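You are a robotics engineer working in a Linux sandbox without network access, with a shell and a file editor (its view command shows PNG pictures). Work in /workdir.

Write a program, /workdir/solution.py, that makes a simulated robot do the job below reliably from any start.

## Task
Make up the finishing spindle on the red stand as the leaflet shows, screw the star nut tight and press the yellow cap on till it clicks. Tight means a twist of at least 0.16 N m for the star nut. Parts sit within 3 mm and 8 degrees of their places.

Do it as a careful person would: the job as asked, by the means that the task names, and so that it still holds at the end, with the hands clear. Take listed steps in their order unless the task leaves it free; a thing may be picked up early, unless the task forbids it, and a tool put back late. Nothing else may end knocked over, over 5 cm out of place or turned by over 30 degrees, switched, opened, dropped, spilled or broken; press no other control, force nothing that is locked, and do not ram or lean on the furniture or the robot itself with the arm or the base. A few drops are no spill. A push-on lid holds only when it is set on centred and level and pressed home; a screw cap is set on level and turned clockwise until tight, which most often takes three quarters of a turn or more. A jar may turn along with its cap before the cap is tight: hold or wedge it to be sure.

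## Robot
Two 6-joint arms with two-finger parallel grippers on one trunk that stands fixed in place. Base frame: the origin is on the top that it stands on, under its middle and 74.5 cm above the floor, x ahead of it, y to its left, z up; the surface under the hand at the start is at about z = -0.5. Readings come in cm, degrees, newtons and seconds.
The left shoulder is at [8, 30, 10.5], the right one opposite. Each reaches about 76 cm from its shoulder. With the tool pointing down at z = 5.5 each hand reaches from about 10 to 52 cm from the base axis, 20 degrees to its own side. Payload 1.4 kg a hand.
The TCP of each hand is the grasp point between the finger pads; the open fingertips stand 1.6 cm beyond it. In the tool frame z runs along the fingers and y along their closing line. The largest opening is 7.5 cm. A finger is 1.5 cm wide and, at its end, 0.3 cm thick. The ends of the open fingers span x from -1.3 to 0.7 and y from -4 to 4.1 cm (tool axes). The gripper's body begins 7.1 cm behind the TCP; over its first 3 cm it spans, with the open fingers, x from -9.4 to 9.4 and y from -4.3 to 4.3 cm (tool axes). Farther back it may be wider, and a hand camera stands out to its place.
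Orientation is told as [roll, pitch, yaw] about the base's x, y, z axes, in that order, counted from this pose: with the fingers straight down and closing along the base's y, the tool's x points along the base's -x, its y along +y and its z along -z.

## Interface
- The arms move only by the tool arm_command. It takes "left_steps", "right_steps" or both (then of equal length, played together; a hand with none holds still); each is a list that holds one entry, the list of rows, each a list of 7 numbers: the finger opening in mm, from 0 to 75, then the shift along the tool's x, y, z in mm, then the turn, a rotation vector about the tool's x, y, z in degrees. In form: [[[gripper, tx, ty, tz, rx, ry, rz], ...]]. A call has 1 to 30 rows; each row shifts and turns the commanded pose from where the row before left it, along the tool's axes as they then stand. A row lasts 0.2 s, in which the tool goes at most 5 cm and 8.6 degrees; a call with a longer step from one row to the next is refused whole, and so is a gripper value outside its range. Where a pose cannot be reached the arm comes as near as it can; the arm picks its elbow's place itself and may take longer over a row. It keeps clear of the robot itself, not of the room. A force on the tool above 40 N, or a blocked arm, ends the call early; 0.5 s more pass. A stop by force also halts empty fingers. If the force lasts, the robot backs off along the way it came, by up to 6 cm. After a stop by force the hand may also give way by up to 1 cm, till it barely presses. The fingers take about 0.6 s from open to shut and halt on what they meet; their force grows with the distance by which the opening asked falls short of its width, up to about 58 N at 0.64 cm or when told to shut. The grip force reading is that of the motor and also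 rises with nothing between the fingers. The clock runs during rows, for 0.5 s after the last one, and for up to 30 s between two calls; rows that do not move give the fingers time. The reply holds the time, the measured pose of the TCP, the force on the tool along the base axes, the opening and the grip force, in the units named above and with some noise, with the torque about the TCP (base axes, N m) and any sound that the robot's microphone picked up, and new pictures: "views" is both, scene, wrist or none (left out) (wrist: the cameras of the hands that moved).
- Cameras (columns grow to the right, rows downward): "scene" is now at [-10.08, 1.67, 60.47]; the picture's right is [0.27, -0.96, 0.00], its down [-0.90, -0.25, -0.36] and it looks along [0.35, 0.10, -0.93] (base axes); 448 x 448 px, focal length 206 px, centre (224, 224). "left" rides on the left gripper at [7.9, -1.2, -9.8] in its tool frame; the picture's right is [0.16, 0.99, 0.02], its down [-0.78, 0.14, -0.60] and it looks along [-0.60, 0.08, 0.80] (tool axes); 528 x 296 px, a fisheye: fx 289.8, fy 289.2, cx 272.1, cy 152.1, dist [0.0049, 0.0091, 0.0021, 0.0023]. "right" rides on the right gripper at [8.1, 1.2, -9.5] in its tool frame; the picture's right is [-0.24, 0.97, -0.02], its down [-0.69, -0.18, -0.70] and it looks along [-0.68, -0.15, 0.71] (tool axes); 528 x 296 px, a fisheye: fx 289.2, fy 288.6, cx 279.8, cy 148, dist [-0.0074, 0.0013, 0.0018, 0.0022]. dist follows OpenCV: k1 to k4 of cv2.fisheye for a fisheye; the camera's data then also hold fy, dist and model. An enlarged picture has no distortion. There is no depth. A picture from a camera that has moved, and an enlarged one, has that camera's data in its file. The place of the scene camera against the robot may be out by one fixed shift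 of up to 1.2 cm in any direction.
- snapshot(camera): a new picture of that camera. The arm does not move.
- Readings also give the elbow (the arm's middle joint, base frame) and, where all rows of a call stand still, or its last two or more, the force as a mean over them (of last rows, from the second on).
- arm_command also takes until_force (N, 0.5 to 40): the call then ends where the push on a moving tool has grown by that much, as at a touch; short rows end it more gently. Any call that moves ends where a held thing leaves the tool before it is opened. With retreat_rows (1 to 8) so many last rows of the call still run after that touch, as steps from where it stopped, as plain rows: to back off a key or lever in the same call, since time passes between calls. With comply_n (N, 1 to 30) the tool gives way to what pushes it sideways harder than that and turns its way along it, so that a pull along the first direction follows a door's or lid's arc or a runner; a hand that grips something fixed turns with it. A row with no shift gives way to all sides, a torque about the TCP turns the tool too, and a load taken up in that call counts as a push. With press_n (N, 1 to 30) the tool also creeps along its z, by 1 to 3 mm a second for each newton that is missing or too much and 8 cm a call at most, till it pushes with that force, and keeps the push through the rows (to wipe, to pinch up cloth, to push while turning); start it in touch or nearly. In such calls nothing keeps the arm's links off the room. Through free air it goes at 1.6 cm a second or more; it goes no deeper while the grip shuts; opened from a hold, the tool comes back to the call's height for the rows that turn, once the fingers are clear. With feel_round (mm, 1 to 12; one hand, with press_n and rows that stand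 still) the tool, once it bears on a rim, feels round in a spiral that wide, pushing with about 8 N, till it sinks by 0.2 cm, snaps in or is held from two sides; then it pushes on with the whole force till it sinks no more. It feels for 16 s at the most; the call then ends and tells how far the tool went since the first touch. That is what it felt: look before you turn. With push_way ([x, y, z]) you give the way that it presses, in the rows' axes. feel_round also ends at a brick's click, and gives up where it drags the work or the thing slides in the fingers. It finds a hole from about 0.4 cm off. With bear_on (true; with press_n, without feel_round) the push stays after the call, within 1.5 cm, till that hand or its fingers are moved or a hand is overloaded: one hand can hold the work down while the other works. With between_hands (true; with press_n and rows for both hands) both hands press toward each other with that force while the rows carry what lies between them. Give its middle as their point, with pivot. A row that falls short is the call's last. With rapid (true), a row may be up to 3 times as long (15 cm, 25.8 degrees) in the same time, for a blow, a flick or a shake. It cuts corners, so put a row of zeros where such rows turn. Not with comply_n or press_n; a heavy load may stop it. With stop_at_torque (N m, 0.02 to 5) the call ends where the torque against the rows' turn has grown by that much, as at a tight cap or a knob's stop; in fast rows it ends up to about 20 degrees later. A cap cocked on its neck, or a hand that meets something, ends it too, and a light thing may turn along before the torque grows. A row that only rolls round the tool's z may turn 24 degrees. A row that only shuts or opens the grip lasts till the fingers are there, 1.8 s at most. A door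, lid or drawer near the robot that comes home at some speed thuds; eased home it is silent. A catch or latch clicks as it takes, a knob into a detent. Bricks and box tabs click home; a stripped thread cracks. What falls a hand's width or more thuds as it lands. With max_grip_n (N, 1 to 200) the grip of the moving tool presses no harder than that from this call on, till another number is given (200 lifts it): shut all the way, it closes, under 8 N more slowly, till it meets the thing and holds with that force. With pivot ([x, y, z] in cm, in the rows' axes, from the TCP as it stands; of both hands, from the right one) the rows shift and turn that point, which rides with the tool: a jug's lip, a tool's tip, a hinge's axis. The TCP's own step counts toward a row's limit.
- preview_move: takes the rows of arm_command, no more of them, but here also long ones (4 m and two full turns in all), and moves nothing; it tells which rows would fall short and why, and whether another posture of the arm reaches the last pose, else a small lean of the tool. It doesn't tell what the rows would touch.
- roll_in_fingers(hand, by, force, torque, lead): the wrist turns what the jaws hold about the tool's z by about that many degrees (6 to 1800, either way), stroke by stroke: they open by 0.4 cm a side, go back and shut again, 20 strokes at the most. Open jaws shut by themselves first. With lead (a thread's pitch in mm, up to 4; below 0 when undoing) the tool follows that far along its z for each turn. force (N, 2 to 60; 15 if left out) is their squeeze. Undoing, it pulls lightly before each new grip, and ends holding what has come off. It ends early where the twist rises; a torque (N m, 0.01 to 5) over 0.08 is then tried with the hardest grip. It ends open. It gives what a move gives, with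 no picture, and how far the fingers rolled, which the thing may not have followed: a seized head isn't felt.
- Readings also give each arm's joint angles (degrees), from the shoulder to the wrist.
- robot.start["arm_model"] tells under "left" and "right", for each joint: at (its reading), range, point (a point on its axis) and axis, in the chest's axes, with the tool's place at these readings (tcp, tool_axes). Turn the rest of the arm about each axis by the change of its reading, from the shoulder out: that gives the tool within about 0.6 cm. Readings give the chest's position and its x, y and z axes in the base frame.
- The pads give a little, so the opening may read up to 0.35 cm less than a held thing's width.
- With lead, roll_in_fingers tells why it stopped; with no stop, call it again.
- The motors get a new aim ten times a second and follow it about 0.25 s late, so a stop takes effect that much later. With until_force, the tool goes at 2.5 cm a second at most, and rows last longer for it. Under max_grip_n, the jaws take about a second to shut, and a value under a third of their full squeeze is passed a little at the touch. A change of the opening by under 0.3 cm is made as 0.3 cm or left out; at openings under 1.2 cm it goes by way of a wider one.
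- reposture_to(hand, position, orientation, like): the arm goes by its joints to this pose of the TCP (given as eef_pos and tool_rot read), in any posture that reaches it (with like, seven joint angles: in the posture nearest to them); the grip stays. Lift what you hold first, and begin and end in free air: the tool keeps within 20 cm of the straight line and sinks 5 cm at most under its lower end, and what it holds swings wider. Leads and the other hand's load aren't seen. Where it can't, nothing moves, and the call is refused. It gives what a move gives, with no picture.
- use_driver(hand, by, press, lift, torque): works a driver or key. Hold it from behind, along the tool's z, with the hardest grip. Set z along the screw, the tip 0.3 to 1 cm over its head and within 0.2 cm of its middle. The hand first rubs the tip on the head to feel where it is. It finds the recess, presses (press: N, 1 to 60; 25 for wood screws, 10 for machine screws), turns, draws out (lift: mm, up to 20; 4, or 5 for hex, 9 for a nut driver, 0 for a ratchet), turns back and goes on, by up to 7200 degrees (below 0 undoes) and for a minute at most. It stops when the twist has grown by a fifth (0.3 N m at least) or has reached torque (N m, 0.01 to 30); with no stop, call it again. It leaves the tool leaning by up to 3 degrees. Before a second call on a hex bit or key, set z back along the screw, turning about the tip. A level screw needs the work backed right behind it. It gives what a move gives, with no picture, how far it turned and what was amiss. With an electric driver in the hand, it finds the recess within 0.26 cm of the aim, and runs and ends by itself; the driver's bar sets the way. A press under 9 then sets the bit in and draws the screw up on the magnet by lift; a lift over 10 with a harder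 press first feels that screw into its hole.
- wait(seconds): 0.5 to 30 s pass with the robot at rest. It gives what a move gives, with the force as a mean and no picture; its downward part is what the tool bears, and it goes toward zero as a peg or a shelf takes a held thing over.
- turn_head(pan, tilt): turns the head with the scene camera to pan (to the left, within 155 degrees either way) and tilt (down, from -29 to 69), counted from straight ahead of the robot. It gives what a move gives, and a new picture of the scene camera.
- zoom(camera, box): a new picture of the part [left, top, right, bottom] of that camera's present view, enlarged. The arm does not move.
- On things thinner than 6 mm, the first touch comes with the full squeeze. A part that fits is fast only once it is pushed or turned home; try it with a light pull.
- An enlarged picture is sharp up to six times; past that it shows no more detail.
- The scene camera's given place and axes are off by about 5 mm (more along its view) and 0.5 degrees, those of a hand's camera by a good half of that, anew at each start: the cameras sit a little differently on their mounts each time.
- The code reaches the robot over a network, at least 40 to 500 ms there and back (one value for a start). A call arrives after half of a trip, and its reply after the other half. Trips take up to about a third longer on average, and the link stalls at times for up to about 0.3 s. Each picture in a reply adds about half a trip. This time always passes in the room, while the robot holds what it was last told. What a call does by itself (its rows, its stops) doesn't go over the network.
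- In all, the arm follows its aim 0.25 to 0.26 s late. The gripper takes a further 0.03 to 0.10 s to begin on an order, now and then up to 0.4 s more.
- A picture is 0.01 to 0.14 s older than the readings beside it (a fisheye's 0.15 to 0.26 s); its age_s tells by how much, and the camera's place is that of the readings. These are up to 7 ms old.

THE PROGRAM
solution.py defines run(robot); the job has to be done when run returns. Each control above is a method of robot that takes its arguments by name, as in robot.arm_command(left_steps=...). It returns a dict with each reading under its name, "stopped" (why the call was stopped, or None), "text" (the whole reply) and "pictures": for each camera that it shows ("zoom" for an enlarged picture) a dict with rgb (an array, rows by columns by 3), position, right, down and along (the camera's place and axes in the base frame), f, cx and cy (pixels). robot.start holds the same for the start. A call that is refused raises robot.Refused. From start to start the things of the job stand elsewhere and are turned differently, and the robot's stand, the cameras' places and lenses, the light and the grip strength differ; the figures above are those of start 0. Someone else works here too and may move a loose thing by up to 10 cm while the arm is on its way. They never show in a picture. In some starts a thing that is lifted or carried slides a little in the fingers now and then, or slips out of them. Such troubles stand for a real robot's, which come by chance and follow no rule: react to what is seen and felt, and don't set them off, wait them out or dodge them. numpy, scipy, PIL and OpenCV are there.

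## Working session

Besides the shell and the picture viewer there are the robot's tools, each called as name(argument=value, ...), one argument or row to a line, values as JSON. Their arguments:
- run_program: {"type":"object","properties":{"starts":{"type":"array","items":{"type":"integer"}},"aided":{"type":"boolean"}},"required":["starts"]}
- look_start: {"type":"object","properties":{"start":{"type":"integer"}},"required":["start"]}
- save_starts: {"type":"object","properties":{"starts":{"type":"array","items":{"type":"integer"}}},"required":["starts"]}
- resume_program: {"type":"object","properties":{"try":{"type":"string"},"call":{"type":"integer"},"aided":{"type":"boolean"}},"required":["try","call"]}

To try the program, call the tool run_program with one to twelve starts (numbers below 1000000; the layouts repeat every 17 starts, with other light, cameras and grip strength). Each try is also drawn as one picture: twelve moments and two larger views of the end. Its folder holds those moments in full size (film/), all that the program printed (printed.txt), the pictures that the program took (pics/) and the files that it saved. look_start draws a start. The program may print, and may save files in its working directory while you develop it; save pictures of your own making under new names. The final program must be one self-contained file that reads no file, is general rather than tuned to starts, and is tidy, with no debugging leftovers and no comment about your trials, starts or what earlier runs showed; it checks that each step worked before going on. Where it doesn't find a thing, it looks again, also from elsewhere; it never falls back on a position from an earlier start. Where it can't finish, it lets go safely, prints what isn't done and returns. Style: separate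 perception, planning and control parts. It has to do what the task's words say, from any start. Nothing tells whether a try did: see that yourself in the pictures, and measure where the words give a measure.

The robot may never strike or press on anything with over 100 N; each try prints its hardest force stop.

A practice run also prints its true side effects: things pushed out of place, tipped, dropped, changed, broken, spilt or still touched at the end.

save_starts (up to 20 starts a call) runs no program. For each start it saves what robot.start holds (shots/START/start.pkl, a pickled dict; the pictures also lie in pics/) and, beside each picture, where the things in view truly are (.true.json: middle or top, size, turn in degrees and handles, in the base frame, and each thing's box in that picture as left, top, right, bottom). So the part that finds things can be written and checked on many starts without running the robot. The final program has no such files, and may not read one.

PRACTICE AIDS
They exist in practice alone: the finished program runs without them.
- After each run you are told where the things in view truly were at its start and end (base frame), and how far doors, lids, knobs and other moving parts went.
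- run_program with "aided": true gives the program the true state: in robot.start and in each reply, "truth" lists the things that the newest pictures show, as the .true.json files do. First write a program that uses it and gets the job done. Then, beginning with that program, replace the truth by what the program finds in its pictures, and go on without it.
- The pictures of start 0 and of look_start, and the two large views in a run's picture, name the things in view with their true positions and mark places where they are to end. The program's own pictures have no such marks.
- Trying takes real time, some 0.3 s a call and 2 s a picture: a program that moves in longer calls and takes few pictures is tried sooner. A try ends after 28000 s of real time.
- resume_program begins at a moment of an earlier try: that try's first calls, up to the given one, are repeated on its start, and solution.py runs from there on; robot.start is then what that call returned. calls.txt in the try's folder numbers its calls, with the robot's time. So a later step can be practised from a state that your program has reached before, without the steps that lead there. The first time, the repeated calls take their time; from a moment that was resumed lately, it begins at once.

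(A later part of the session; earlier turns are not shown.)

```bash
cd /workdir/dev; cat a_geometry.py b_fitting.py c_shapes.py
```

```text
import copy
import itertools
from contextlib import contextmanager, suppress
from dataclasses import dataclass, field, replace
from operator import itemgetter
from typing import NamedTuple

import cv2
import numpy as np
from scipy import ndimage
from scipy.sparse.csgraph import shortest_path
from scipy.spatial import ConvexHull
from scipy.spatial.transform import Rotation

# ======================================================================================
# Geometry (cm and degrees, base frame)
# ======================================================================================

UP = np.array([0.0, 0.0, 1.0])
TOOL_DOWN = np.diag([-1.0, 1.0, -1.0])
HANDS = ("left", "right")


def unit(v):
    return v / np.maximum(np.linalg.norm(v, axis=-1, keepdims=True), 1e-12)


def wrap(angle, period=360.0):
    return (angle + period / 2) % period - period / 2


def turn(axis, degrees):
    """Rotation matrices about the x (0), y (1) or z (2) axis."""
    a = np.radians(np.asarray(degrees, float))
    i, j = (axis + 1) % 3, (axis + 2) % 3
    m = np.zeros(a.shape + (3, 3))
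    m[..., axis, axis] = 1
    m[..., i, i] = m[..., j, j] = np.cos(a)
    m[..., j, i] = np.sin(a)
    m[..., i, j] = -np.sin(a)
    return m


def from_rotvec(degrees):
    return cv2.Rodrigues(np.radians(np.asarray(degrees, float)))[0]


def to_rotvec(matrix):
    return Rotation.from_matrix(matrix).as_rotvec(degrees=True)


def bearing(v):
    return np.degrees(np.arctan2(v[..., 1], v[..., 0]))


def heading(degrees):
    a = np.radians(np.asarray(degrees, float))
    return np.stack([np.cos(a), np.sin(a), np.zeros_like(a)], -1)


@dataclass
class Pose:
    p: np.ndarray
    R: np.ndarray = field(default_factory=lambda: np.eye(3))

    def __call__(self, points):
        return np.asarray(points) @ self.R.T + self.p

    def __matmul__(self, other):
        return Pose(self(other.p), self.R @ other.R)

    def inverse(self):
        return Pose(-self.R.T @ self.p, self.R.T)

    def shifted(self, shift):
        return Pose(self.p + shift, self.R)

    def turned(self, rotvec, about):
        R = from_rotvec(rotvec)
        return Pose(about + R @ (self.p - about), R @ self.R)

    def upright(self):
        return Pose(self.p, turn(2, self.yaw))

    def towards(self, other, share):
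        R = self.R @ from_rotvec(share * to_rotvec(self.R.T @ other.R))
        return Pose(self.p + share * (other.p - self.p), R)

    def steps_to(self, other, length, angle):
        count = 1 + int(max(np.linalg.norm(other.p - self.p) / length,
                            np.linalg.norm(to_rotvec(self.R.T @ other.R)) / angle))
        return [self.towards(other, (i + 1) / count) for i in range(count)]

    @property
    def yaw(self):
        return float(bearing(self.R[:, 0]))

    @property
    def axis(self):
        return self.R[:, 2]


class Kinematics:
    """One arm in closed form. Joints: swing, shoulder, elbow, wrist pitch, wrist yaw, roll."""

    SHOULDER_OUT, SHOULDER_UP = 2.0, 10.5
    UPPER, FORE, FORE_KINK, WRIST = 26.4, 25.224, 13.76, 7.4
    TCP_FROM_WRIST = np.array([4.4, 0.0, 16.63])

    def __init__(self, hand):
        self.side = 1 if hand == "left" else -1
        self.base = np.array([6.0, 30.0 * self.side, 0.0])
        swing = (-173, 148) if hand == "left" else (-148, 173)
        self.low = np.array([swing[0], -88, 18, -88, -88, -118.0])
        self.high = np.array([swing[1], 118, 175, 88, 88, 118.0])

    def joints(self, p, R):
        """Joint angles for tool poses; NaN where the wrist is out of reach."""
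        wrist = p - R @ self.TCP_FROM_WRIST - self.base
        swing = bearing(wrist)
        m = turn(2, -swing) @ R
        pitch = np.arctan2(m[..., 0, 2], m[..., 2, 2])
        yaw = np.degrees(np.arcsin(np.clip(-m[..., 1, 2], -1, 1)))
        roll = np.degrees(np.arctan2(m[..., 1, 0], m[..., 1, 1]))
        out = np.hypot(wrist[..., 0], wrist[..., 1]) - self.SHOULDER_OUT - self.WRIST * np.sin(pitch)
        up = wrist[..., 2] - self.SHOULDER_UP - self.WRIST * np.cos(pitch)
        cosine = (out ** 2 + up ** 2 - self.UPPER ** 2 - self.FORE ** 2) / (2 * self.UPPER * self.FORE)
        bend = np.arccos(np.where(np.abs(cosine) <= 1, cosine, np.nan))
        shoulder = np.degrees(
            np.arctan2(out, up) - np.arctan2(self.FORE * np.sin(bend), self.UPPER + self.FORE * np.cos(bend)))
        elbow = np.degrees(bend) + self.FORE_KINK
        return np.stack([swing, shoulder, elbow, wrap(np.degrees(pitch) - shoulder - elbow), yaw, roll], -1)

    def along(self, poses):
        return self.joints(np.array([pose.p for pose in poses]), np.array([pose.R for pose in poses]))

    def margin(self, q):
        """Degrees left to the nearest joint limit."""
        return np.nan_to_num(np.minimum(q - self.low, self.high - q).min(-1), nan=-90.0)

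    def chain(self, q):
        """Shoulder, elbow, wrist pitch joint, wrist centre, TCP and the tool's axes."""
        out = heading(q[..., 0])

        def link(degrees):
            a = np.radians(degrees)[..., None]
            return out * np.sin(a) + UP * np.cos(a)

        pitch = q[..., 1] + q[..., 2] + q[..., 3]
        shoulder = self.base + self.SHOULDER_OUT * out + self.SHOULDER_UP * UP
        elbow = shoulder + self.UPPER * link(q[..., 1])
        knuckle = elbow + self.FORE * link(q[..., 1] + q[..., 2] - self.FORE_KINK)
        wrist = knuckle + self.WRIST * link(pitch)
        R = turn(2, q[..., 0]) @ turn(1, pitch) @ turn(0, q[..., 4]) @ turn(2, q[..., 5])
        return shoulder, elbow, knuckle, wrist, wrist + R @ self.TCP_FROM_WRIST, R

    def pose(self, q):
        return Pose(*self.chain(q)[4:])

    def torques(self, q, point, force, moment=(0.0, 0.0, 0.0)):
        """Joint torques (N m) with which the hand exerts a force at a point, and a moment."""
        shoulder, elbow, knuckle, wrist, _, R = self.chain(q)
        across = heading(q[0] + 90)
        axes = np.array([UP, across, across, across, unit(np.cross(across, R[:, 2])), R[:, 2]])
        levers = (point - np.array([self.base, shoulder, elbow, knuckle, wrist, wrist])) / 100
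        return (axes * (np.cross(levers, force) + moment)).sum(1)


ARMS = {hand: Kinematics(hand) for hand in HANDS}


def hand_axes(azimuth, tilt):
    """Tool axes with a level closing line and the fingers leaning by tilt towards azimuth."""
    return turn(2, azimuth) @ turn(1, -np.asarray(tilt, float)) @ TOOL_DOWN


class View:
    """A picture with its camera."""

    def __init__(self, picture):
        self.rgb = picture["rgb"]
        axes = np.column_stack([picture["right"], picture["down"], picture["along"]])
        u, _, vt = np.linalg.svd(axes)
        self.pose = Pose(np.array(picture["position"], float), u @ vt)
        self.f = np.array([picture["f"], picture.get("fy", picture["f"])], float)
        self.centre = np.array([picture["cx"], picture["cy"]], float) - 0.5
        self.dist = picture["dist"] if picture.get("model") == "fisheye" else None
        self.size = np.array(self.rgb.shape[1::-1])

    def seen_from(self, pose):
        view = copy.copy(self)
        view.pose = pose
        return view

    def halved(self):
        view = copy.copy(self)
        view.size, view.f, view.centre = self.size // 2, self.f / 2, (self.centre - 0.5) / 2
        view.rgb = cv2.resize(self.rgb, tuple(view.size), interpolation=cv2.INTER_AREA)
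        return view

    def _bent(self, angle):
        return angle * (1 + sum(k * angle ** (2 * i + 2) for i, k in enumerate(self.dist)))

    def project(self, points):
        c = (np.asarray(points, float) - self.pose.p) @ self.pose.R
        if self.dist is None:
            return c[..., :2] / np.maximum(c[..., 2:], 1e-3) * self.f + self.centre
        angle = np.arctan2(np.linalg.norm(c[..., :2], axis=-1, keepdims=True), c[..., 2:])
        return unit(c[..., :2]) * self._bent(angle) * self.f + self.centre

    def rays(self, pixels):
        m = (np.asarray(pixels, float) - self.centre) / self.f
        if self.dist is None:
            return unit(np.concatenate([m, np.ones_like(m[..., :1])], -1)) @ self.pose.R.T
        angle = bent = np.linalg.norm(m, axis=-1, keepdims=True)
        for _ in range(5):
            angle = angle + bent - self._bent(angle)
        return np.concatenate([unit(m) * np.sin(angle), np.cos(angle)], -1) @ self.pose.R.T

    def on_level(self, pixels, z):
        rays = self.rays(pixels)
        return self.pose.p + rays * (z - self.pose.p[2]) / np.minimum(rays[..., 2:], -1e-3)

    def shows(self, pixels, border=0):
        return np.all((pixels >= border) & (pixels <= self.size - 1 - border), axis=-1)

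    def pixels_per_cm(self, point):
        return self.f[0] / max((point - self.pose.p) @ self.pose.axis, 1e-3)


# ======================================================================================
# Perception: shapes and how they are fitted to the edges in a picture
# ======================================================================================


def polygon(radius, corners, start=0.0, at=(0.0, 0.0)):
    return radius * heading(start + np.arange(corners) * 360.0 / corners)[:, :2] + at


def lifted(points, z):
    return np.column_stack([points, np.full(len(points), float(z))])


def hidden_by(planes, points, eye):
    """Which lines of sight from points to eye pass through a convex solid."""
    depth = points @ planes[:, :3].T + planes[:, 3] + 0.01
    slope = (eye - points) @ planes[:, :3].T
    cross = -depth / np.where(np.abs(slope) < 1e-9, 1e-9, slope)
    enter = np.where(slope < 0, cross, 0).max(1)
    leave = np.where(slope >= 0, cross, 1).min(1)
    return np.maximum(enter, 0) < np.minimum(leave, 1)


class Shape:
    """Convex solids about an upright axis, and the edges that a camera can see on them."""

    def __init__(self):
        self.solids, self.sides, self.edges = [], [], []

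    def line(self, a, b, count):
        share = (np.arange(count)[:, None] + 0.5) / count
        self.edges.append(np.hstack([a + share * (b - a), np.tile((b - a) / count, (count, 1))]))
        return self

    def loop(self, corners, z, count):
        corners = lifted(corners, z)
        for a, b in zip(corners, np.roll(corners, -1, 0)):
            self.line(a, b, count)
        return self

    def circle(self, radius, z, count, at=(0.0, 0.0), arc=(0.0, 360.0)):
        step = (arc[1] - arc[0]) / count
        angles = arc[0] + (np.arange(count) + 0.5) * step
        self.edges.append(np.hstack([radius * heading(angles) + [*at, z],
                                     radius * np.radians(step) * heading(angles + 90)]))
        return self

    def block(self, lower, z0, upper, z1, count=0):
        lower, upper = lifted(lower, z0), lifted(upper, z1)
        self.solids.append(np.unique(ConvexHull(np.vstack([lower, upper])).equations.round(6), axis=0))
        for a, b in zip(lower, upper) if count else ():
            self.line(a, b, count)
        return self

    def barrel(self, r0, z0, r1, z1, count=0, at=(0.0, 0.0)):
        if count:
            self.sides.append((np.array([*at, 0.0]), r0, z0, r1, z1, count))
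        return self.block(polygon(r0, 24, at=at), z0, polygon(r1, 24, at=at), z1)

    def add(self, other, z):
        self.solids += [planes - np.outer(planes[:, 2], [0, 0, 0, z]) for planes in other.solids]
        self.sides += [(at, r0, z0 + z, r1, z1 + z, count) for at, r0, z0, r1, z1, count in other.sides]
        self.edges += [edges + [0, 0, z, 0, 0, 0] for edges in other.edges]
        return self

    def all_edges(self, eye):
        edges = list(self.edges)
        for at, r0, z0, r1, z1, count in self.sides:
            sight = eye - at
            cosine = (r0 + (r1 - r0) * (sight[2] - z0) / (z1 - z0)) / max(np.hypot(*sight[:2]), 1e-6)
            share = (np.arange(count)[:, None] + 0.5) / count
            for sign in (-1, 1):
                out = heading(bearing(sight) + sign * np.degrees(np.arccos(np.clip(cosine, -1, 1))))
                a, b = at + r0 * out + z0 * UP, at + r1 * out + z1 * UP
                along = (b - a) / count * (abs(cosine) < 1)
                edges.append(np.hstack([a + share * (b - a), np.tile(along, (count, 1))]))
        return np.vstack(edges)

    def visible(self, points, eye):
        seen = np.ones(len(points), bool)
        for planes in self.solids:
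            seen[seen] = ~hidden_by(planes, points[seen], eye)
        return seen

    def outline(self, eye):
        """Points on the visible edges, and the stretch of edge that each stands for."""
        edges = self.all_edges(eye)
        edges = edges[self.visible(edges[:, :3], eye)]
        return edges[:, :3], edges[:, 3:]


@dataclass
class Sighting:
    """A shape where a picture shows it. Support is the share of its outline that lies on edges."""

    shape: Shape
    pose: Pose
    scale: float
    support: float = 0.0

    def point(self, z):
        return self.pose.p + self.pose.axis * z * self.scale

    def nudged(self, step):
        pose = self.pose.turned(step[3:6], self.pose.p).shifted(step[:3])
        return replace(self, pose=pose, scale=self.scale * (1 + step[6]))


class Edges:
    """The edges in one view."""

    def __init__(self, view, blur=1.0):
        self.view = view
        tone = cv2.GaussianBlur(view.rgb.astype(np.float32), (0, 0), blur)
        level = 32 * (cv2.GaussianBlur(tone, (0, 0), 7) + 25)
        self.gx, self.gy = cv2.Scharr(tone, -1, 1, 0) / level, cv2.Scharr(tone, -1, 0, 1) / level
        xx, yy, xy = (self.gx ** 2).sum(2), (self.gy ** 2).sum(2), (self.gx * self.gy).sum(2)
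        self.floor = max(3.5 * np.sqrt(np.percentile(xx + yy, 35)), 0.012 / blur)
        strongest = cv2.dilate(xx + yy, np.ones((2 * int(blur + 0.5) + 1,) * 2, np.uint8))
        self.grain = np.dstack([xx - yy, 2 * xy]) / (0.5 * (xx + yy + strongest) + self.floor ** 2)[..., None]

    def trace(self, sighting, border=2):
        """The visible outline: points, pixels, normals in the picture and lengths in pixels."""
        view = self.view
        points, along = sighting.shape.outline(sighting.pose.inverse()(view.pose.p) / sighting.scale)
        points, along = sighting.pose(points * sighting.scale), along * sighting.scale @ sighting.pose.R.T
        pixels = view.project(points)
        tangent = view.project(points + along / 2) - view.project(points - along / 2)
        length = np.linalg.norm(tangent, axis=1)
        keep = view.shows(pixels, border) & (length > 1e-3)
        return points[keep], pixels[keep], unit(tangent[keep, ::-1] * [1, -1]), length[keep]

    @staticmethod
    def sample(image, pixels):
        flat = pixels.astype(np.float32).reshape(1, -1, 2)
        values = [cv2.remap(image, flat[:, first:first + 32000], None, cv2.INTER_LINEAR)
                  for first in range(0, flat.shape[1], 32000)]
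        return np.concatenate(values, 1).reshape(pixels.shape[:-1] + image.shape[2:])

    @staticmethod
    def doubled(normals):
        return np.column_stack([normals[:, 0] ** 2 - normals[:, 1] ** 2, 2 * normals[:, 0] * normals[:, 1]])

    def rated(self, sighting):
        _, pixels, normals, length = self.trace(sighting)
        if len(pixels) < 12:
            return replace(sighting, support=0.0)
        agreement = (self.sample(self.grain, pixels) * self.doubled(normals)).sum(1)
        return replace(sighting, support=float(np.average(agreement, weights=np.sqrt(length))))

    def slid(self, sighting, reach, level=False):
        """The sighting moved across the view, by up to reach, to where its outline matches best."""
        points, pixels, normals, length = self.trace(sighting, -60)
        if len(pixels) < 12:
            return replace(sighting, support=0.0)
        middle = points.mean(0)
        span = int(min(reach * self.view.pixels_per_cm(middle), 220)) + 1
        pad = span + 61
        grain = [cv2.copyMakeBorder(self.grain[..., k], pad, pad, pad, pad, cv2.BORDER_CONSTANT) for k in (0, 1)]
        weights = self.doubled(normals) * (np.sqrt(length) / np.sqrt(length).sum())[:, None]
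        score = np.zeros((2 * span + 1,) * 2, np.float32)
        for (u, v), weight in zip(np.rint(pixels).astype(int) + pad - span, weights):
            for k in (0, 1):
                cv2.scaleAdd(grain[k][v:v + 2 * span + 1, u:u + 2 * span + 1], weight[k], score, score)
        _, best, _, place = cv2.minMaxLoc(score)
        pixel = self.view.project(middle) + np.array(place) - span
        if level:
            moved = self.view.on_level(pixel, middle[2])
        else:
            moved = self.view.pose.p + self.view.rays(pixel) * np.linalg.norm(middle - self.view.pose.p)
        return replace(sighting, pose=sighting.pose.shifted(moved - middle), support=best)

    def offsets(self, pixels, normals, reach):
        """How far along each normal the nearest clear edge lies, and how clear it is."""
        steps = np.arange(-reach - 0.5, reach + 0.75, 0.5)
        across = pixels[:, None] + steps[:, None] * normals[:, None]
        tangents = normals[:, None, ::-1] * [1, -1]
        gx, gy = (sum(self.sample(g, across + k * tangents) for k in (-1.5, 0, 1.5)) / 3 for g in (self.gx, self.gy))
        nx, ny = normals[:, None, :1], normals[:, None, 1:]
        rise = np.linalg.norm(gx * nx + gy * ny, axis=2)
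        skew = np.linalg.norm(gx * ny - gy * nx, axis=2)[:, 1:-1]
        before, here, after = rise[:, :-2], rise[:, 1:-1], rise[:, 2:]
        clear = here ** 2 / (here ** 2 + self.floor ** 2 + 9 * skew ** 2) * ((here >= before) & (here > after))
        pick = (clear * np.sqrt(here) * np.exp(-(steps[1:-1] / reach) ** 2)).argmax(1)
        before, here, after, clear = (a[np.arange(len(pick)), pick] for a in (before, here, after, clear))
        fine = 0.25 * (after - before) / np.maximum(2 * here - before - after, 1e-9)
        return steps[1:-1][pick] + np.clip(fine, -0.25, 0.25), clear

    def equations(self, sighting, reach):
        """Weighted linear equations for the step (shift, turn, growth) that puts the outline on the edges."""
        points, pixels, normals, length = self.trace(sighting)
        if len(pixels) < 12:
            return np.zeros((0, 7)), np.zeros(0)
        offset, clear = self.offsets(pixels, normals, reach)
        pull = np.stack([((self.view.project(points + 1e-3 * e) - pixels) * normals).sum(1) / 1e-3
                         for e in np.eye(3)], 1)
        arm = points - sighting.pose.p
        rows = np.column_stack([pull, np.radians(np.cross(arm, pull)), (arm * pull).sum(1)])
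        weight = clear * np.sqrt(np.minimum(length / 4, 1) / (1 + (offset / (0.35 * reach)) ** 2)) / 0.6
        return rows * weight[:, None], offset * weight


def refine(sighting, pictures, freedom, reaches=(4, 3, 2, 2, 1.5, 1.5)):
    """Fit a sighting to the edges of some pictures. Freedom: likely error in x, y, z, the turns and the scale."""
    freedom = np.asarray(freedom, float)
    total = np.zeros(7)
    for reach in reaches:
        rows, offsets = (np.concatenate(a) for a in zip(*(edges.equations(sighting, reach) for edges in pictures)))
        rows = rows * freedom
        step = np.linalg.solve(rows.T @ rows + np.eye(7), rows.T @ offsets - total)
        total += step
        sighting = sighting.nudged(step * freedom)
    return replace(sighting, support=float(np.mean([edges.rated(sighting).support for edges in pictures])))


def best_of(sightings):
    return max(sightings, key=lambda sighting: sighting.support)


def search(view, guesses, reach, freedom, level=False, doubt=lambda found: 0):
    """Slide every guess over a half-size picture, then fit the most promising ones at full size."""
    coarse, fine = Edges(view.halved()), Edges(view)
    rough = sorted((coarse.slid(guess, reach, level) for guess in guesses), key=lambda found: doubt(found) - found.support)
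    return best_of([refine(refine(found, [coarse], freedom, (5, 4, 3, 2)), [fine], freedom) for found in rough[:4]])


def variations(guess, view, depths=(0,), nods=(0,), leans=(0,), spins=(0,)):
    """A guess nearer and farther, tipped towards the camera and sideways, and spun about its axis."""
    ray = unit(guess.pose.p - view.pose.p)
    across = unit(np.cross(ray, guess.pose.axis))
    ahead = np.cross(guess.pose.axis, across)
    return [guess.nudged([*(depth * ray), *(nod * across + lean * ahead + spin * guess.pose.axis), 0])
            for depth, nod, lean, spin in itertools.product(depths, nods, leans, spins)]


def ring_shape(radius, height):
    shape = Shape().barrel(radius, 0, radius, height, 4)
    return shape.circle(radius, 0, 48).circle(radius, height, 48).circle(1.0, height, 28)


def wheel_shape(radius, face):
    shape = Shape().barrel(radius, 0.3, radius, 1.9, 6).barrel(radius, 1.9, face, 2.2).barrel(2.39, 2.2, 2.39, 3.8, 8)
    shape.circle(radius, 0.3, 64).circle(radius, 1.9, 64).circle(face, 2.22, 64)
    return shape.circle(2.39, 2.2, 48).circle(2.39, 3.8, 64).loop(polygon(1.01, 6), 3.8, 6)


def nut_shape():
    shape = Shape().barrel(1.3, 0, 1.3, 2.0).circle(0.6, 2.0, 20)
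    for angle in range(0, 360, 60):
        at, arc = 1.73 * heading(angle)[:2], (angle - 105, angle + 105)
        shape.barrel(0.64, 0.7, 0.64, 2.0, 4, at).circle(0.64, 2.0, 10, at, arc).circle(0.64, 0.7, 10, at, arc)
    return shape


def cap_shape():
    shape = Shape().barrel(1.095, 0, 1.095, 1.6, 8).barrel(1.095, 1.6, 0.7, 2.0)
    return shape.circle(1.095, 0, 32).circle(1.095, 1.6, 32).circle(0.7, 2.0, 24)


def shaft_shape(length):
    """The six-sided shaft with its thread. The origin is the tip."""
    wide, narrow = polygon(0.985, 6), polygon(0.64, 6)
    shape = Shape().block(wide, -length, wide, -3.93, 24).loop(wide, -3.93, 5).block(wide, -3.93, narrow, -3.44, 4)
    shape.barrel(0.59, -3.44, 0.59, -0.2, 20).barrel(0.59, -0.2, 0.5, 0)
    return shape.circle(0.59, -3.44, 24).circle(0.59, -0.2, 24).circle(0.5, 0, 32)


def stand_shape():
    wide, top = polygon(6.5 * 2 ** 0.5, 4, 45), polygon(6.1 * 2 ** 0.5, 4, 45)
    shape = Shape().block(wide, 0.4, wide, 0.95).block(wide, 0.95, top, 1.4)
    shape.loop(wide, 0.5, 16).loop(wide, 0.95, 16).loop(top, 1.4, 16)
    for at in polygon(5 * 2 ** 0.5, 4, 45):
        bolt = polygon(0.7, 6, 30, at)
        shape.block(bolt, 1.4, bolt, 1.85).loop(bolt, 1.4, 2).loop(bolt, 1.85, 2)
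    shape.barrel(4.0, 1.4, 2.6, 2.6).circle(4.0, 1.4, 32).circle(2.6, 2.6, 32)
    shape.barrel(1.8, 2.6, 1.8, COLLAR).circle(1.8, 2.6, 32).circle(1.8, COLLAR, 32)
    return shape.add(shaft_shape(TIP - COLLAR), TIP)


def spindle_shape(stack):
    """The upper end of the spindle with what of the stack reaches up to it. The origin is the tip."""
    shape, z = shaft_shape(12), COLLAR - TIP
    for kind in stack:
        if z > -11:
            shape.add(kind.shape, z)
        z += kind.height
    return shape


def fingers_shape(opening):
    """The outline of both fingers as the hand's camera sees it, in the tool frame."""
    corners = np.array([[0.59, 2.03, -4.19], [0.59, 0.77, -1.2], [0.58, 0.56, 0.02], [0.59, 0.28, 1.55],
                        [0.52, 0.02, 1.58], [-0.59, 0.0, 1.47], [-3.1, 0.09, -1.28]]) + [0, opening / 2, 0]
    shape = Shape()
    for finger in (corners, corners * [1, -1, 1]):
        for a, b, count in zip(finger, finger[1:], (14, 10, 10, 4, 8, 14)):
            shape.line(a, b, count)
    return shape


def leaflet_shape():
    """The leaflet's border and the lines between its panels, one unit wide, from the middle of its lower edge."""
    shape = Shape().loop(on_leaflet(np.array([[0, 0], [1, 0], [1, 1], [0, 1]]))[:, :2], 0, 40)
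    for across in PANEL_COLUMNS[1:-1]:
        shape.line(*on_leaflet(np.array([[across, PANEL_ROWS[0]], [across, PANEL_ROWS[-1]]])), 20)
    for down in PANEL_ROWS[:-1]:
        shape.line(*on_leaflet(np.array([[PANEL_COLUMNS[0], down], [PANEL_COLUMNS[-1], down]])), 20)
    return shape


def on_leaflet(shares):
    """Points in the leaflet's frame for shares of the page's width and height, counted from its upper left corner."""
    return np.stack([shares[..., 0] - 0.5, 1 - shares[..., 1], 0 * shares[..., 0]], -1) * LEAFLET_SIZE


@dataclass(frozen=True, eq=False)
class Kind:
    """A kind of part at nominal size, with its origin in the middle of its underside.

    At face (radius, height) it has its colour, relative to the mat's grey.
    It is gripped across grip_radius, with the fingers' lowest corner at fingertip, best with them leaning by tilt.
    """

    name: str
    shape: Shape
    radius: float
    height: float
    face: tuple
    colour: tuple
    grip_radius: float
    fingertip: tuple
    tilt: float
    force: float = 45

    @property
    def six_sided(self):
        return self is NUT or self in WHEELS


COLLAR, TIP = 3.0, 23.03
FLANGE = Kind("flange", ring_shape(2.59, 0.8), 2.6, 0.8, (1.8, 0.8), (1.4, 1.4, 1.4), 2.6, (-0.15, 0, 0.05), 36)
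SHORT_SPACER = Kind("short spacer", ring_shape(1.69, 1.4), 1.7, 1.4, (1.35, 1.4), (1.5, 1.25, 0.55), 1.7, (-0.2, 0, 0.1), 36)
LONG_SPACER = Kind("long spacer", ring_shape(1.69, 2.2), 1.7, 2.2, (1.35, 2.2), (0.4, 0.65, 1.3), 1.7, (-0.2, 0, 0.5), 36)
DRUM = Kind("scouring drum", wheel_shape(5.0, 4.6), 5.0, 3.8, (3.9, 2.2), (1.6, 1.6, 1.7), 2.1, (-0.2, 0, 2.35), 36)
BRISTLE = Kind("bristle wheel", wheel_shape(5.95, 5.7), 6.0, 3.8, (4.6, 2.2), (0.3, 0.25, 0.25), 2.1, (-0.2, 0, 2.35), 36)
MOP = Kind("calico mop", wheel_shape(5.63, 5.3), 5.6, 3.8, (4.3, 2.2), (1.5, 1.5, 1.35), 2.1, (-0.2, 0, 2.35), 36)
NUT = Kind("star nut", nut_shape(), 2.4, 2.0, (1.1, 2.0), (0.33, 0.33, 0.35), 2.1, (0.0, 0, 0.2), 32)
CAP = Kind("thread cap", cap_shape(), 1.1, 2.0, (0.5, 2.0), (1.55, 1.3, 0.4), 1.1, (-0.2, 0, 0.35), 26, 15)
WHEELS = (DRUM, BRISTLE, MOP)
STAND, BORE = stand_shape(), Shape().loop(polygon(1.01, 6), 3.8, 8)
LEAFLET_SIZE = np.array([1.0, 0.714, 0.0])
LEAFLET_SLOPE = 60.0
PANEL_COLUMNS, PANEL_ROWS = np.linspace(0.02, 0.98, 5), np.linspace(0.1, 0.98, 4)
LEAFLET = leaflet_shape()
```

```bash
cd /workdir/dev; cat e_world.py f_sight.py f_survey.py
```

```text
# ======================================================================================
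# Perception: what is known of the bench, and of the robot's own errors
# ======================================================================================


@dataclass(eq=False)
class Part:
    """A loose part. Its lookout is the parked arms' swing and the head's pan with which it can be seen."""

    kind: Kind
    pose: Pose
    lookout: tuple = (0, 0)
    turn_known: bool = False
    propped: bool = False
    approaches: list = field(default_factory=list)

    def overlaps(self, other):
        """Whether the other part rules this one out. Only a wheel is taken to lie on other things."""
        least = 4 * (other.kind in WHEELS) if self.kind in WHEELS else 0.85 * (self.kind.radius + other.kind.radius)
        return np.linalg.norm((self.pose.p - other.pose.p)[:2]) < least


@dataclass
class World:
    """The stand's x axis points at a corner of its shaft. Stand and parts share one scale."""

    stand: Pose
    scale: float
    leaflet: Sighting = None
    loose: list = field(default_factory=list)
    stack: list = field(default_factory=list)
    last_place: np.ndarray = None

    @property
    def table(self):
        return self.stand.p[2]

    @property
    def tip(self):
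        return self.stand.p + TIP * self.scale * UP

    @property
    def seat(self):
        """Where the next part comes to rest."""
        return self.stand.p + (COLLAR + sum(kind.height for kind in self.stack)) * self.scale * UP

    def parts(self, kind):
        return [part for part in self.loose if part.kind is kind]

    def forget(self, part):
        self.loose.remove(part)
        self.last_place = part.pose.p

    def behind_leaflet(self, point, eye):
        a, b = self.leaflet.pose.inverse()([point, eye]) / self.leaflet.scale
        x, y, _ = a + (b - a) * a[2] / (a[2] - b[2])
        return a[2] * b[2] < 0 and abs(x) < 0.5 and 0 < y < LEAFLET_SIZE[1]

    def hides(self, point, eye):
        """Whether the leaflet or the stack lies in the line of sight."""
        z = COLLAR
        for kind in self.stack:
            z += kind.height
            share = (self.table + z * self.scale - point[2]) / (eye[2] - point[2])
            if 0.1 < share < 1 and np.linalg.norm((point + share * (eye - point) - self.stand.p)[:2]) < kind.radius:
                return True
        return self.behind_leaflet(point, eye)

    def vacant(self, place, radius):
        gaps = [np.linalg.norm(place - part.pose.p) - part.kind.radius for part in self.loose]
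        return min(gaps + [np.linalg.norm(place - self.stand.p) - 12]) > radius and not self.behind_leaflet(place, self.tip)

    def relative(self, point):
        return (point - self.stand.p) / self.scale

    def correct(self, stand, scale):
        """Adopt a better place and size of the stand; all that was found relative to it goes along."""
        for thing in self.loose + [self.leaflet]:
            thing.pose = Pose(stand.p + scale * self.relative(thing.pose.p), thing.pose.R)
        self.leaflet.scale *= scale / self.scale
        self.stand, self.scale = stand, scale


class Calibration:
    """Reconciles the hand cameras' sightings with the scene camera's.

    Unknown are the stand's place, turn and scale, and for each arm the offsets of its joints and their sag.
    """

    SPREAD = np.array([5, 5, 1, 1.5, 0.1] + 2 * [2.5, 2, 2.5, 2.5, 2.5, 2.5, 0.8, 0.8, 0.8])
    ON_TABLE = np.array([0.45, 0.45, 0.1, 0.6, 0.6, np.inf])
    ON_SHAFT = np.array([0.08, 0.08, 0.08, 1.0, 1.0, 1.5])
    ON_STACK = np.array([0.08, 0.08, 0.12, 1.0, 1.0, np.inf])

    def __init__(self, world, scene_camera):
        self.world = world
        self.begin(scene_camera)

    def begin(self, scene_camera):
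        """Start out from the stand as the scene camera saw it from this place."""
        world = self.world
        self.scene_camera, self.scene_relative = scene_camera, world.relative(scene_camera)
        self.prior = np.concatenate([world.stand.p, [world.stand.yaw, world.scale], np.zeros(18)])
        self.values = self.prior.copy()
        self.records = {hand: [] for hand in HANDS}

    def scene_shift(self, values=None):
        values = self.values if values is None else values
        return values[:3] + values[4] * self.scene_relative - self.scene_camera

    def joint_error(self, hand, q, values=None):
        """True less read joint angles."""
        own = (self.values if values is None else values)[5:].reshape(2, 9)[HANDS.index(hand)]
        leans = np.sin(np.radians(np.cumsum(q[..., 1:4], -1)))
        loads = leans @ np.array([[0.7, 0, 0], [0.5, 0.8, 0], [0.2, 0.3, 1]])
        return own[:6] + (loads * own[6:]) @ np.eye(6)[1:4]

    def misfit(self, values):
        rows = []
        for hand in (hand for hand in HANDS if self.records[hand]):
            q, eye, sight, axes, landmark, spread = map(np.array, zip(*self.records[hand]))
            *_, tcp, R = ARMS[hand].chain(q + self.joint_error(hand, q, values))
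            place = tcp + np.einsum("nij,nj->ni", R, eye + values[4] * sight) - values[:3] - values[4] * landmark
            axes = R @ axes
            spin = wrap(bearing(axes[..., 0]) - values[3], 60)
            rows.append(np.column_stack([place, np.degrees(axes[:, :2, 2]), spin]) / spread)
        return np.concatenate([(values - self.prior) / self.SPREAD, self.scene_shift(values) / 0.8, *np.vstack(rows)])

    def learn(self, hand, q, eye, seen, landmark, spread):
        """Take in a sighting (seen, and the eye that saw it, in the tool frame) at the read joint angles q."""
        sight = (seen.p - eye) / self.world.scale
        self.records[hand].append((q, eye, sight, seen.R, self.world.relative(landmark), spread))
        for round_ in range(5):
            misfit = self.misfit(self.values)
            weight = 1 / np.sqrt(1 + (misfit / 3) ** 2 * (round_ > 0))
            weight[:len(self.prior) + 3] = 1
            slopes = np.column_stack([(self.misfit(self.values + 1e-3 * step) - misfit) / 1e-3
                                      for step in np.diag(self.SPREAD)])
            self.values -= self.SPREAD * np.linalg.lstsq(slopes * weight[:, None], misfit * weight, rcond=None)[0]
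        self.world.correct(Pose(self.values[:3].copy(), turn(2, self.values[3])), self.values[4])


# ======================================================================================
# Perception: close views from a hand's camera
# ======================================================================================


def sight_fingers(view, opening):
    guess = Sighting(fingers_shape(opening), Pose(np.zeros(3)), 1.0)
    edges = Edges(view, blur=0.8)
    found = best_of([refine(edges.slid(near, 0.7), [edges], [0.3, 0.3, 0.3, 0, 0, 0, 0])
                     for near in variations(guess, view, depths=(-1, -0.5, 0, 0.5, 1))])
    return found if found.support > 0.45 else guess


def sight_close(view, guess, doubt, spins=(0,)):
    """A thing that stands within about doubt (cm) of the guess."""
    depths = np.linspace(-doubt, doubt, 2 * int(doubt / 0.6) + 1 + 2 * (doubt < 0.6))
    leans = (-4, 0, 4) if doubt > 2 else (0,)
    freedom = [1, 1, 1, 0.5 + doubt, 0.5 + doubt, 4, 0]
    return search(view, variations(guess, view, depths, leans, leans, spins), doubt + 0.5, freedom)


def sight_bore(view, wheel):
    """The wheel, spun about its axis until its six-sided bore fits the picture."""
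    edges = [Edges(view, blur=0.8)]
    bores = variations(replace(wheel, shape=BORE), view, spins=range(-30, 30, 6))
    bore = best_of([refine(guess, edges, [0.05, 0.05, 0.05, 0, 0, 5, 0], (3, 2, 1.5)) for guess in bores])
    return wheel.nudged([0, 0, 0, *(wrap(bore.pose.yaw - wheel.pose.yaw) * wheel.pose.axis), 0])


def sight_held(view, guess, closing_line):
    """A part in the fingers, where it may have slid or swivelled, though not along their closing line."""
    spins = (-12, 0, 12) if guess.shape is NUT.shape else (0,)
    freedom = [1, 1, 1, 4, 4, 4, 0]
    unmoved = search(view, variations(guess, view, (-0.4, 0, 0.4), (-4, 0, 4), spins=spins), 0.4, freedom)
    moved = search(view, variations(guess, view, (-1, -0.5, 0, 0.5, 1), range(-16, 17, 4), spins=spins), 1.5, freedom,
                   doubt=lambda found: abs((found.pose.p - guess.pose.p) @ closing_line) > 0.5)
    return moved if moved.support > unmoved.support + 0.03 else unmoved


# ======================================================================================
# Perception: the bench from the head camera
# ======================================================================================

TABLE_HEIGHT = -0.5
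ON_THE_TABLE = [1, 1, 0.05, 0.2, 0.2, 6, 0.005]


def colour_at(view, points):
    return np.median(Edges.sample(view.rgb, np.clip(view.project(points), 0, view.size - 1)), 0) + 4.0


def colour_gap(a, b):
    """How unlike two colours are; a difference in hue counts more than one in brightness."""
    ratio = np.log(np.add(a, 0.7) / np.add(b, 0.7))
    return float(np.hypot(ratio.mean(), 4 * ratio.std()))


def red_patches(view):
    """Places on the table, within the arms' reach, of red patches about as large as the stand's plate."""
    tone = cv2.blur(view.rgb.astype(np.float32), (3, 3)) + 5
    tone /= np.median(tone, (0, 1))
    labels, count = ndimage.label(tone[..., 0] > 1.6 * tone[..., 1:].max(2))
    patches = []
    for label in np.flatnonzero(np.bincount(labels.ravel())[1:] > 60) + 1:
        points = view.on_level(np.argwhere(labels == label)[:, ::-1], TABLE_HEIGHT + 1)
        (x, y), sides, _ = cv2.minAreaRect(points[:, :2].astype(np.float32))
        if np.hypot(x, y) < 65 and 5 < min(sides) and max(sides) < 24:
            patches.append((np.abs(np.array(sides) - 12.5).sum(), x, y))
    return [np.array([x, y, TABLE_HEIGHT]) for _, x, y in sorted(patches)]


def sight_stand(view, place):
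    guesses = [Sighting(STAND, Pose(place, turn(2, yaw)), scale) for yaw in range(0, 90, 6) for scale in (0.92, 0.98, 1.04)]
    freedom, edges = [1, 1, 0.15, 0.3, 0.3, 5, 0.04], [Edges(view)]
    found = search(view, guesses, 3, freedom, level=True)
    return best_of([refine(found.nudged([0, 0, 0, 0, 0, yaw, 0]), edges, freedom) for yaw in (0, 90)])


def leaflet_guesses(view, stand):
    """Bright boards with a dark title that lean back behind the stand and face it, best first."""
    around, away, skew, width = (a.ravel() for a in np.meshgrid(
        np.arange(-135, 136, 3), np.arange(14, 36, 1.5), np.arange(-45, 46, 5), np.arange(36, 49, 3)))
    origins = stand + away[:, None] * heading(around)
    axes = turn(2, around + skew - 90) @ turn(0, LEAFLET_SLOPE)
    grey = np.log(view.rgb.min(2).astype(np.float32) + 10)
    paper = cv2.GaussianBlur(cv2.morphologyEx(grey, cv2.MORPH_CLOSE, np.ones((5, 5))), (0, 0), 1)
    ink = paper - cv2.GaussianBlur(grey, (0, 0), 1.5)

    def read(image, shares):
        pixels = view.project(origins[:, None] + width[:, None, None] * (on_leaflet(shares) @ axes.swapaxes(1, 2)))
        return np.where(view.shows(pixels), Edges.sample(image, pixels), np.nan)

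    steps = np.linspace(0.08, 0.92, 6)
    border = np.array([place for share in steps for place in [(share, 0), (share, 1), (0, share), (1, share)]])
    inward = 0.022 * ((border == 0) * 1.0 - (border == 1))
    signs = np.hstack([read(paper, border + inward) - read(paper, border - inward),
                       read(ink, np.array([(0.65 * share, 0.05) for share in steps])) - 0.15])
    scores = np.nansum(np.clip(signs, -0.1, 0.25), 1)
    guesses = []
    for _ in range(24):
        i = scores.argmax()
        guesses.append(Sighting(LEAFLET, Pose(origins[i], axes[i]), width[i]))
        scores[np.linalg.norm(origins - origins[i], axis=1) < 2] = -np.inf
    return guesses


def page_corners(leaflet):
    return leaflet.pose(on_leaflet(np.array([[0, 0], [1, 0], [1, 1], [0, 1]])) * leaflet.scale)


def sight_leaflet(view, guesses):
    freedom = [2, 2, 0.1, 0.7, 0.7, 5, 0.05]
    coarse, fine = [Edges(view.halved())], [Edges(view)]
    return best_of([refine(refine(guess, coarse, freedom, (8, 6, 4, 3, 2)), fine, freedom) for guess in guesses])


def panel_colour(view, leaflet, step, boxes):
    """The colour, relative to the paper's, within boxes that are given as shares of a step's panel."""
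    row, column = divmod(step - 1, 4)
    corner, size = [PANEL_COLUMNS[column], PANEL_ROWS[row]], [np.diff(PANEL_COLUMNS)[0], np.diff(PANEL_ROWS)[0]]

    def colour(areas):
        shares = np.array([(across, down) for left, top, right, bottom in areas
                           for across in np.linspace(left, right, 12) for down in np.linspace(top, bottom, 12)])
        return colour_at(view, leaflet.pose(on_leaflet(corner + shares * size) * leaflet.scale))

    return colour(boxes) / colour([(0.08, 0.45, 0.25, 0.7), (0.75, 0.45, 0.92, 0.7)])


def read_leaflet(view, leaflet):
    """The parts in the order shown. A spacer is told by its icon, a wheel by its face in the panel that follows."""

    def matched(printed, steps, boxes):
        seen = [panel_colour(view, leaflet, step, boxes) for step in steps]
        return min(itertools.permutations(printed), key=lambda kinds: sum(
            colour_gap(colour, printed[kind]) ** 2 for kind, colour in zip(kinds, seen)))

    wheels = matched({DRUM: (0.87, 0.88, 0.9), BRISTLE: (0.33, 0.33, 0.33), MOP: (0.9, 0.88, 0.82)},
                     (4, 6, 8), [(0.24, 0.88, 0.31, 0.96), (0.69, 0.88, 0.76, 0.96)])
    spacers = matched({SHORT_SPACER: (0.6, 0.44, 0.23), LONG_SPACER: (0.17, 0.24, 0.46)},
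                      (4, 6), [(0.87, 0.07, 0.95, 0.14)])
    return [FLANGE, wheels[0], spacers[0], wheels[1], spacers[1], wheels[2], FLANGE, NUT, CAP]


def likeness(view, kind, sighting, grey):
    """How well a sighting fits a kind of part: by its edges, and by the colour of its face against the mat's grey."""
    if grey is None:
        return sighting.support
    face = sighting.pose(lifted(polygon(kind.face[0], 24), kind.face[1]) * sighting.scale)
    return sighting.support - 0.6 * max(colour_gap(colour_at(view, face) / grey, kind.colour) - 0.3, 0)


def upright_guesses(kind, place, scale, step):
    return [Sighting(kind.shape, Pose(place, turn(2, yaw)), scale) for yaw in range(0, 60, step if kind.six_sided else 60)]


def grid(middle, count, step=10.0):
    steps = (np.arange(count) - (count - 1) / 2) * step
    return middle + np.array([(x, y, 0) for x in steps for y in steps])


def spot_parts(view, kinds, cells, scale, grey):
    """Whatever looks like one of these kinds of part, around a grid of places on the table: (likeness, part)."""
    coarse, fine, spotted = Edges(view.halved()), Edges(view), []
    for kind in kinds:
        edges = coarse if kind in WHEELS else fine
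        rough = [best_of([edges.slid(guess, 6, level=True) for guess in upright_guesses(kind, cell, scale, 15 if kind is NUT else 60)])
                 for cell in cells]
        for found in sorted(rough, key=lambda found: -found.support)[:6]:
            found = refine(found, [fine], ON_THE_TABLE, (3, 2, 1.5))
            if view.shows(view.project(found.pose.p), kind.radius * view.pixels_per_cm(found.pose.p) / 2):
                spotted.append((likeness(view, kind, found, grey), Part(kind, found.pose)))
    return spotted


def sight_loose(view, kind, place, scale, reach):
    return search(view, upright_guesses(kind, place, scale, 10), reach, ON_THE_TABLE, level=True)


def sight_propped(view, upright):
    """The sighting of a part as leaning or lying on something, if that fits clearly better; else None."""
    leans = range(-24, 25, 12)
    found = search(view, variations(upright, view, (-1, -3), leans, leans), 2, [1, 1, 1, 8, 8, 6, 0.003])
    return found if found.support > upright.support + 0.06 and found.pose.p[2] > upright.pose.p[2] + 0.35 else None


def clutter(edges, place, radius, grey):
    """Near zero where a round patch of the table shows the bare mat."""
    points = place + np.vstack([lifted(polygon(r, int(12 * r)), 0) for r in np.arange(0.5, radius, 0.3)])
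    pixels = edges.view.project(points)
    busy = np.linalg.norm(edges.sample(edges.grain, pixels), axis=1) > 0.6
    return 10 * np.mean(busy | ~edges.view.shows(pixels)) + colour_gap(colour_at(edges.view, points) / grey, np.ones(3))


def sight_on_spindle(view, kind, world):
    """The likeliest sighting of a part anywhere on the spindle above the stack."""
    edges = Edges(view)
    heights = np.arange(-0.3, world.tip[2] - world.seat[2] + 0.5, 0.15)
    rough = [edges.slid(guess, 0.5) for height in heights
             for guess in upright_guesses(kind, world.seat + height * UP, world.scale, 10 if kind is NUT else 60)]
    return refine(best_of(rough), [edges], [0.3, 0.3, 0.3, 2, 2, 6, 0])


def distinct(spotted):
    """Of spotted parts that would overlap, the likeliest. Wheels come first, since a hub looks like a flange."""
    kept = []
    for score, part in sorted(spotted, key=lambda entry: -entry[0] - (entry[1].kind in WHEELS and entry[0] > 0.4)):
        if not any(part.overlaps(other) for _, other in kept):
            kept.append((score, part))
    return kept
```

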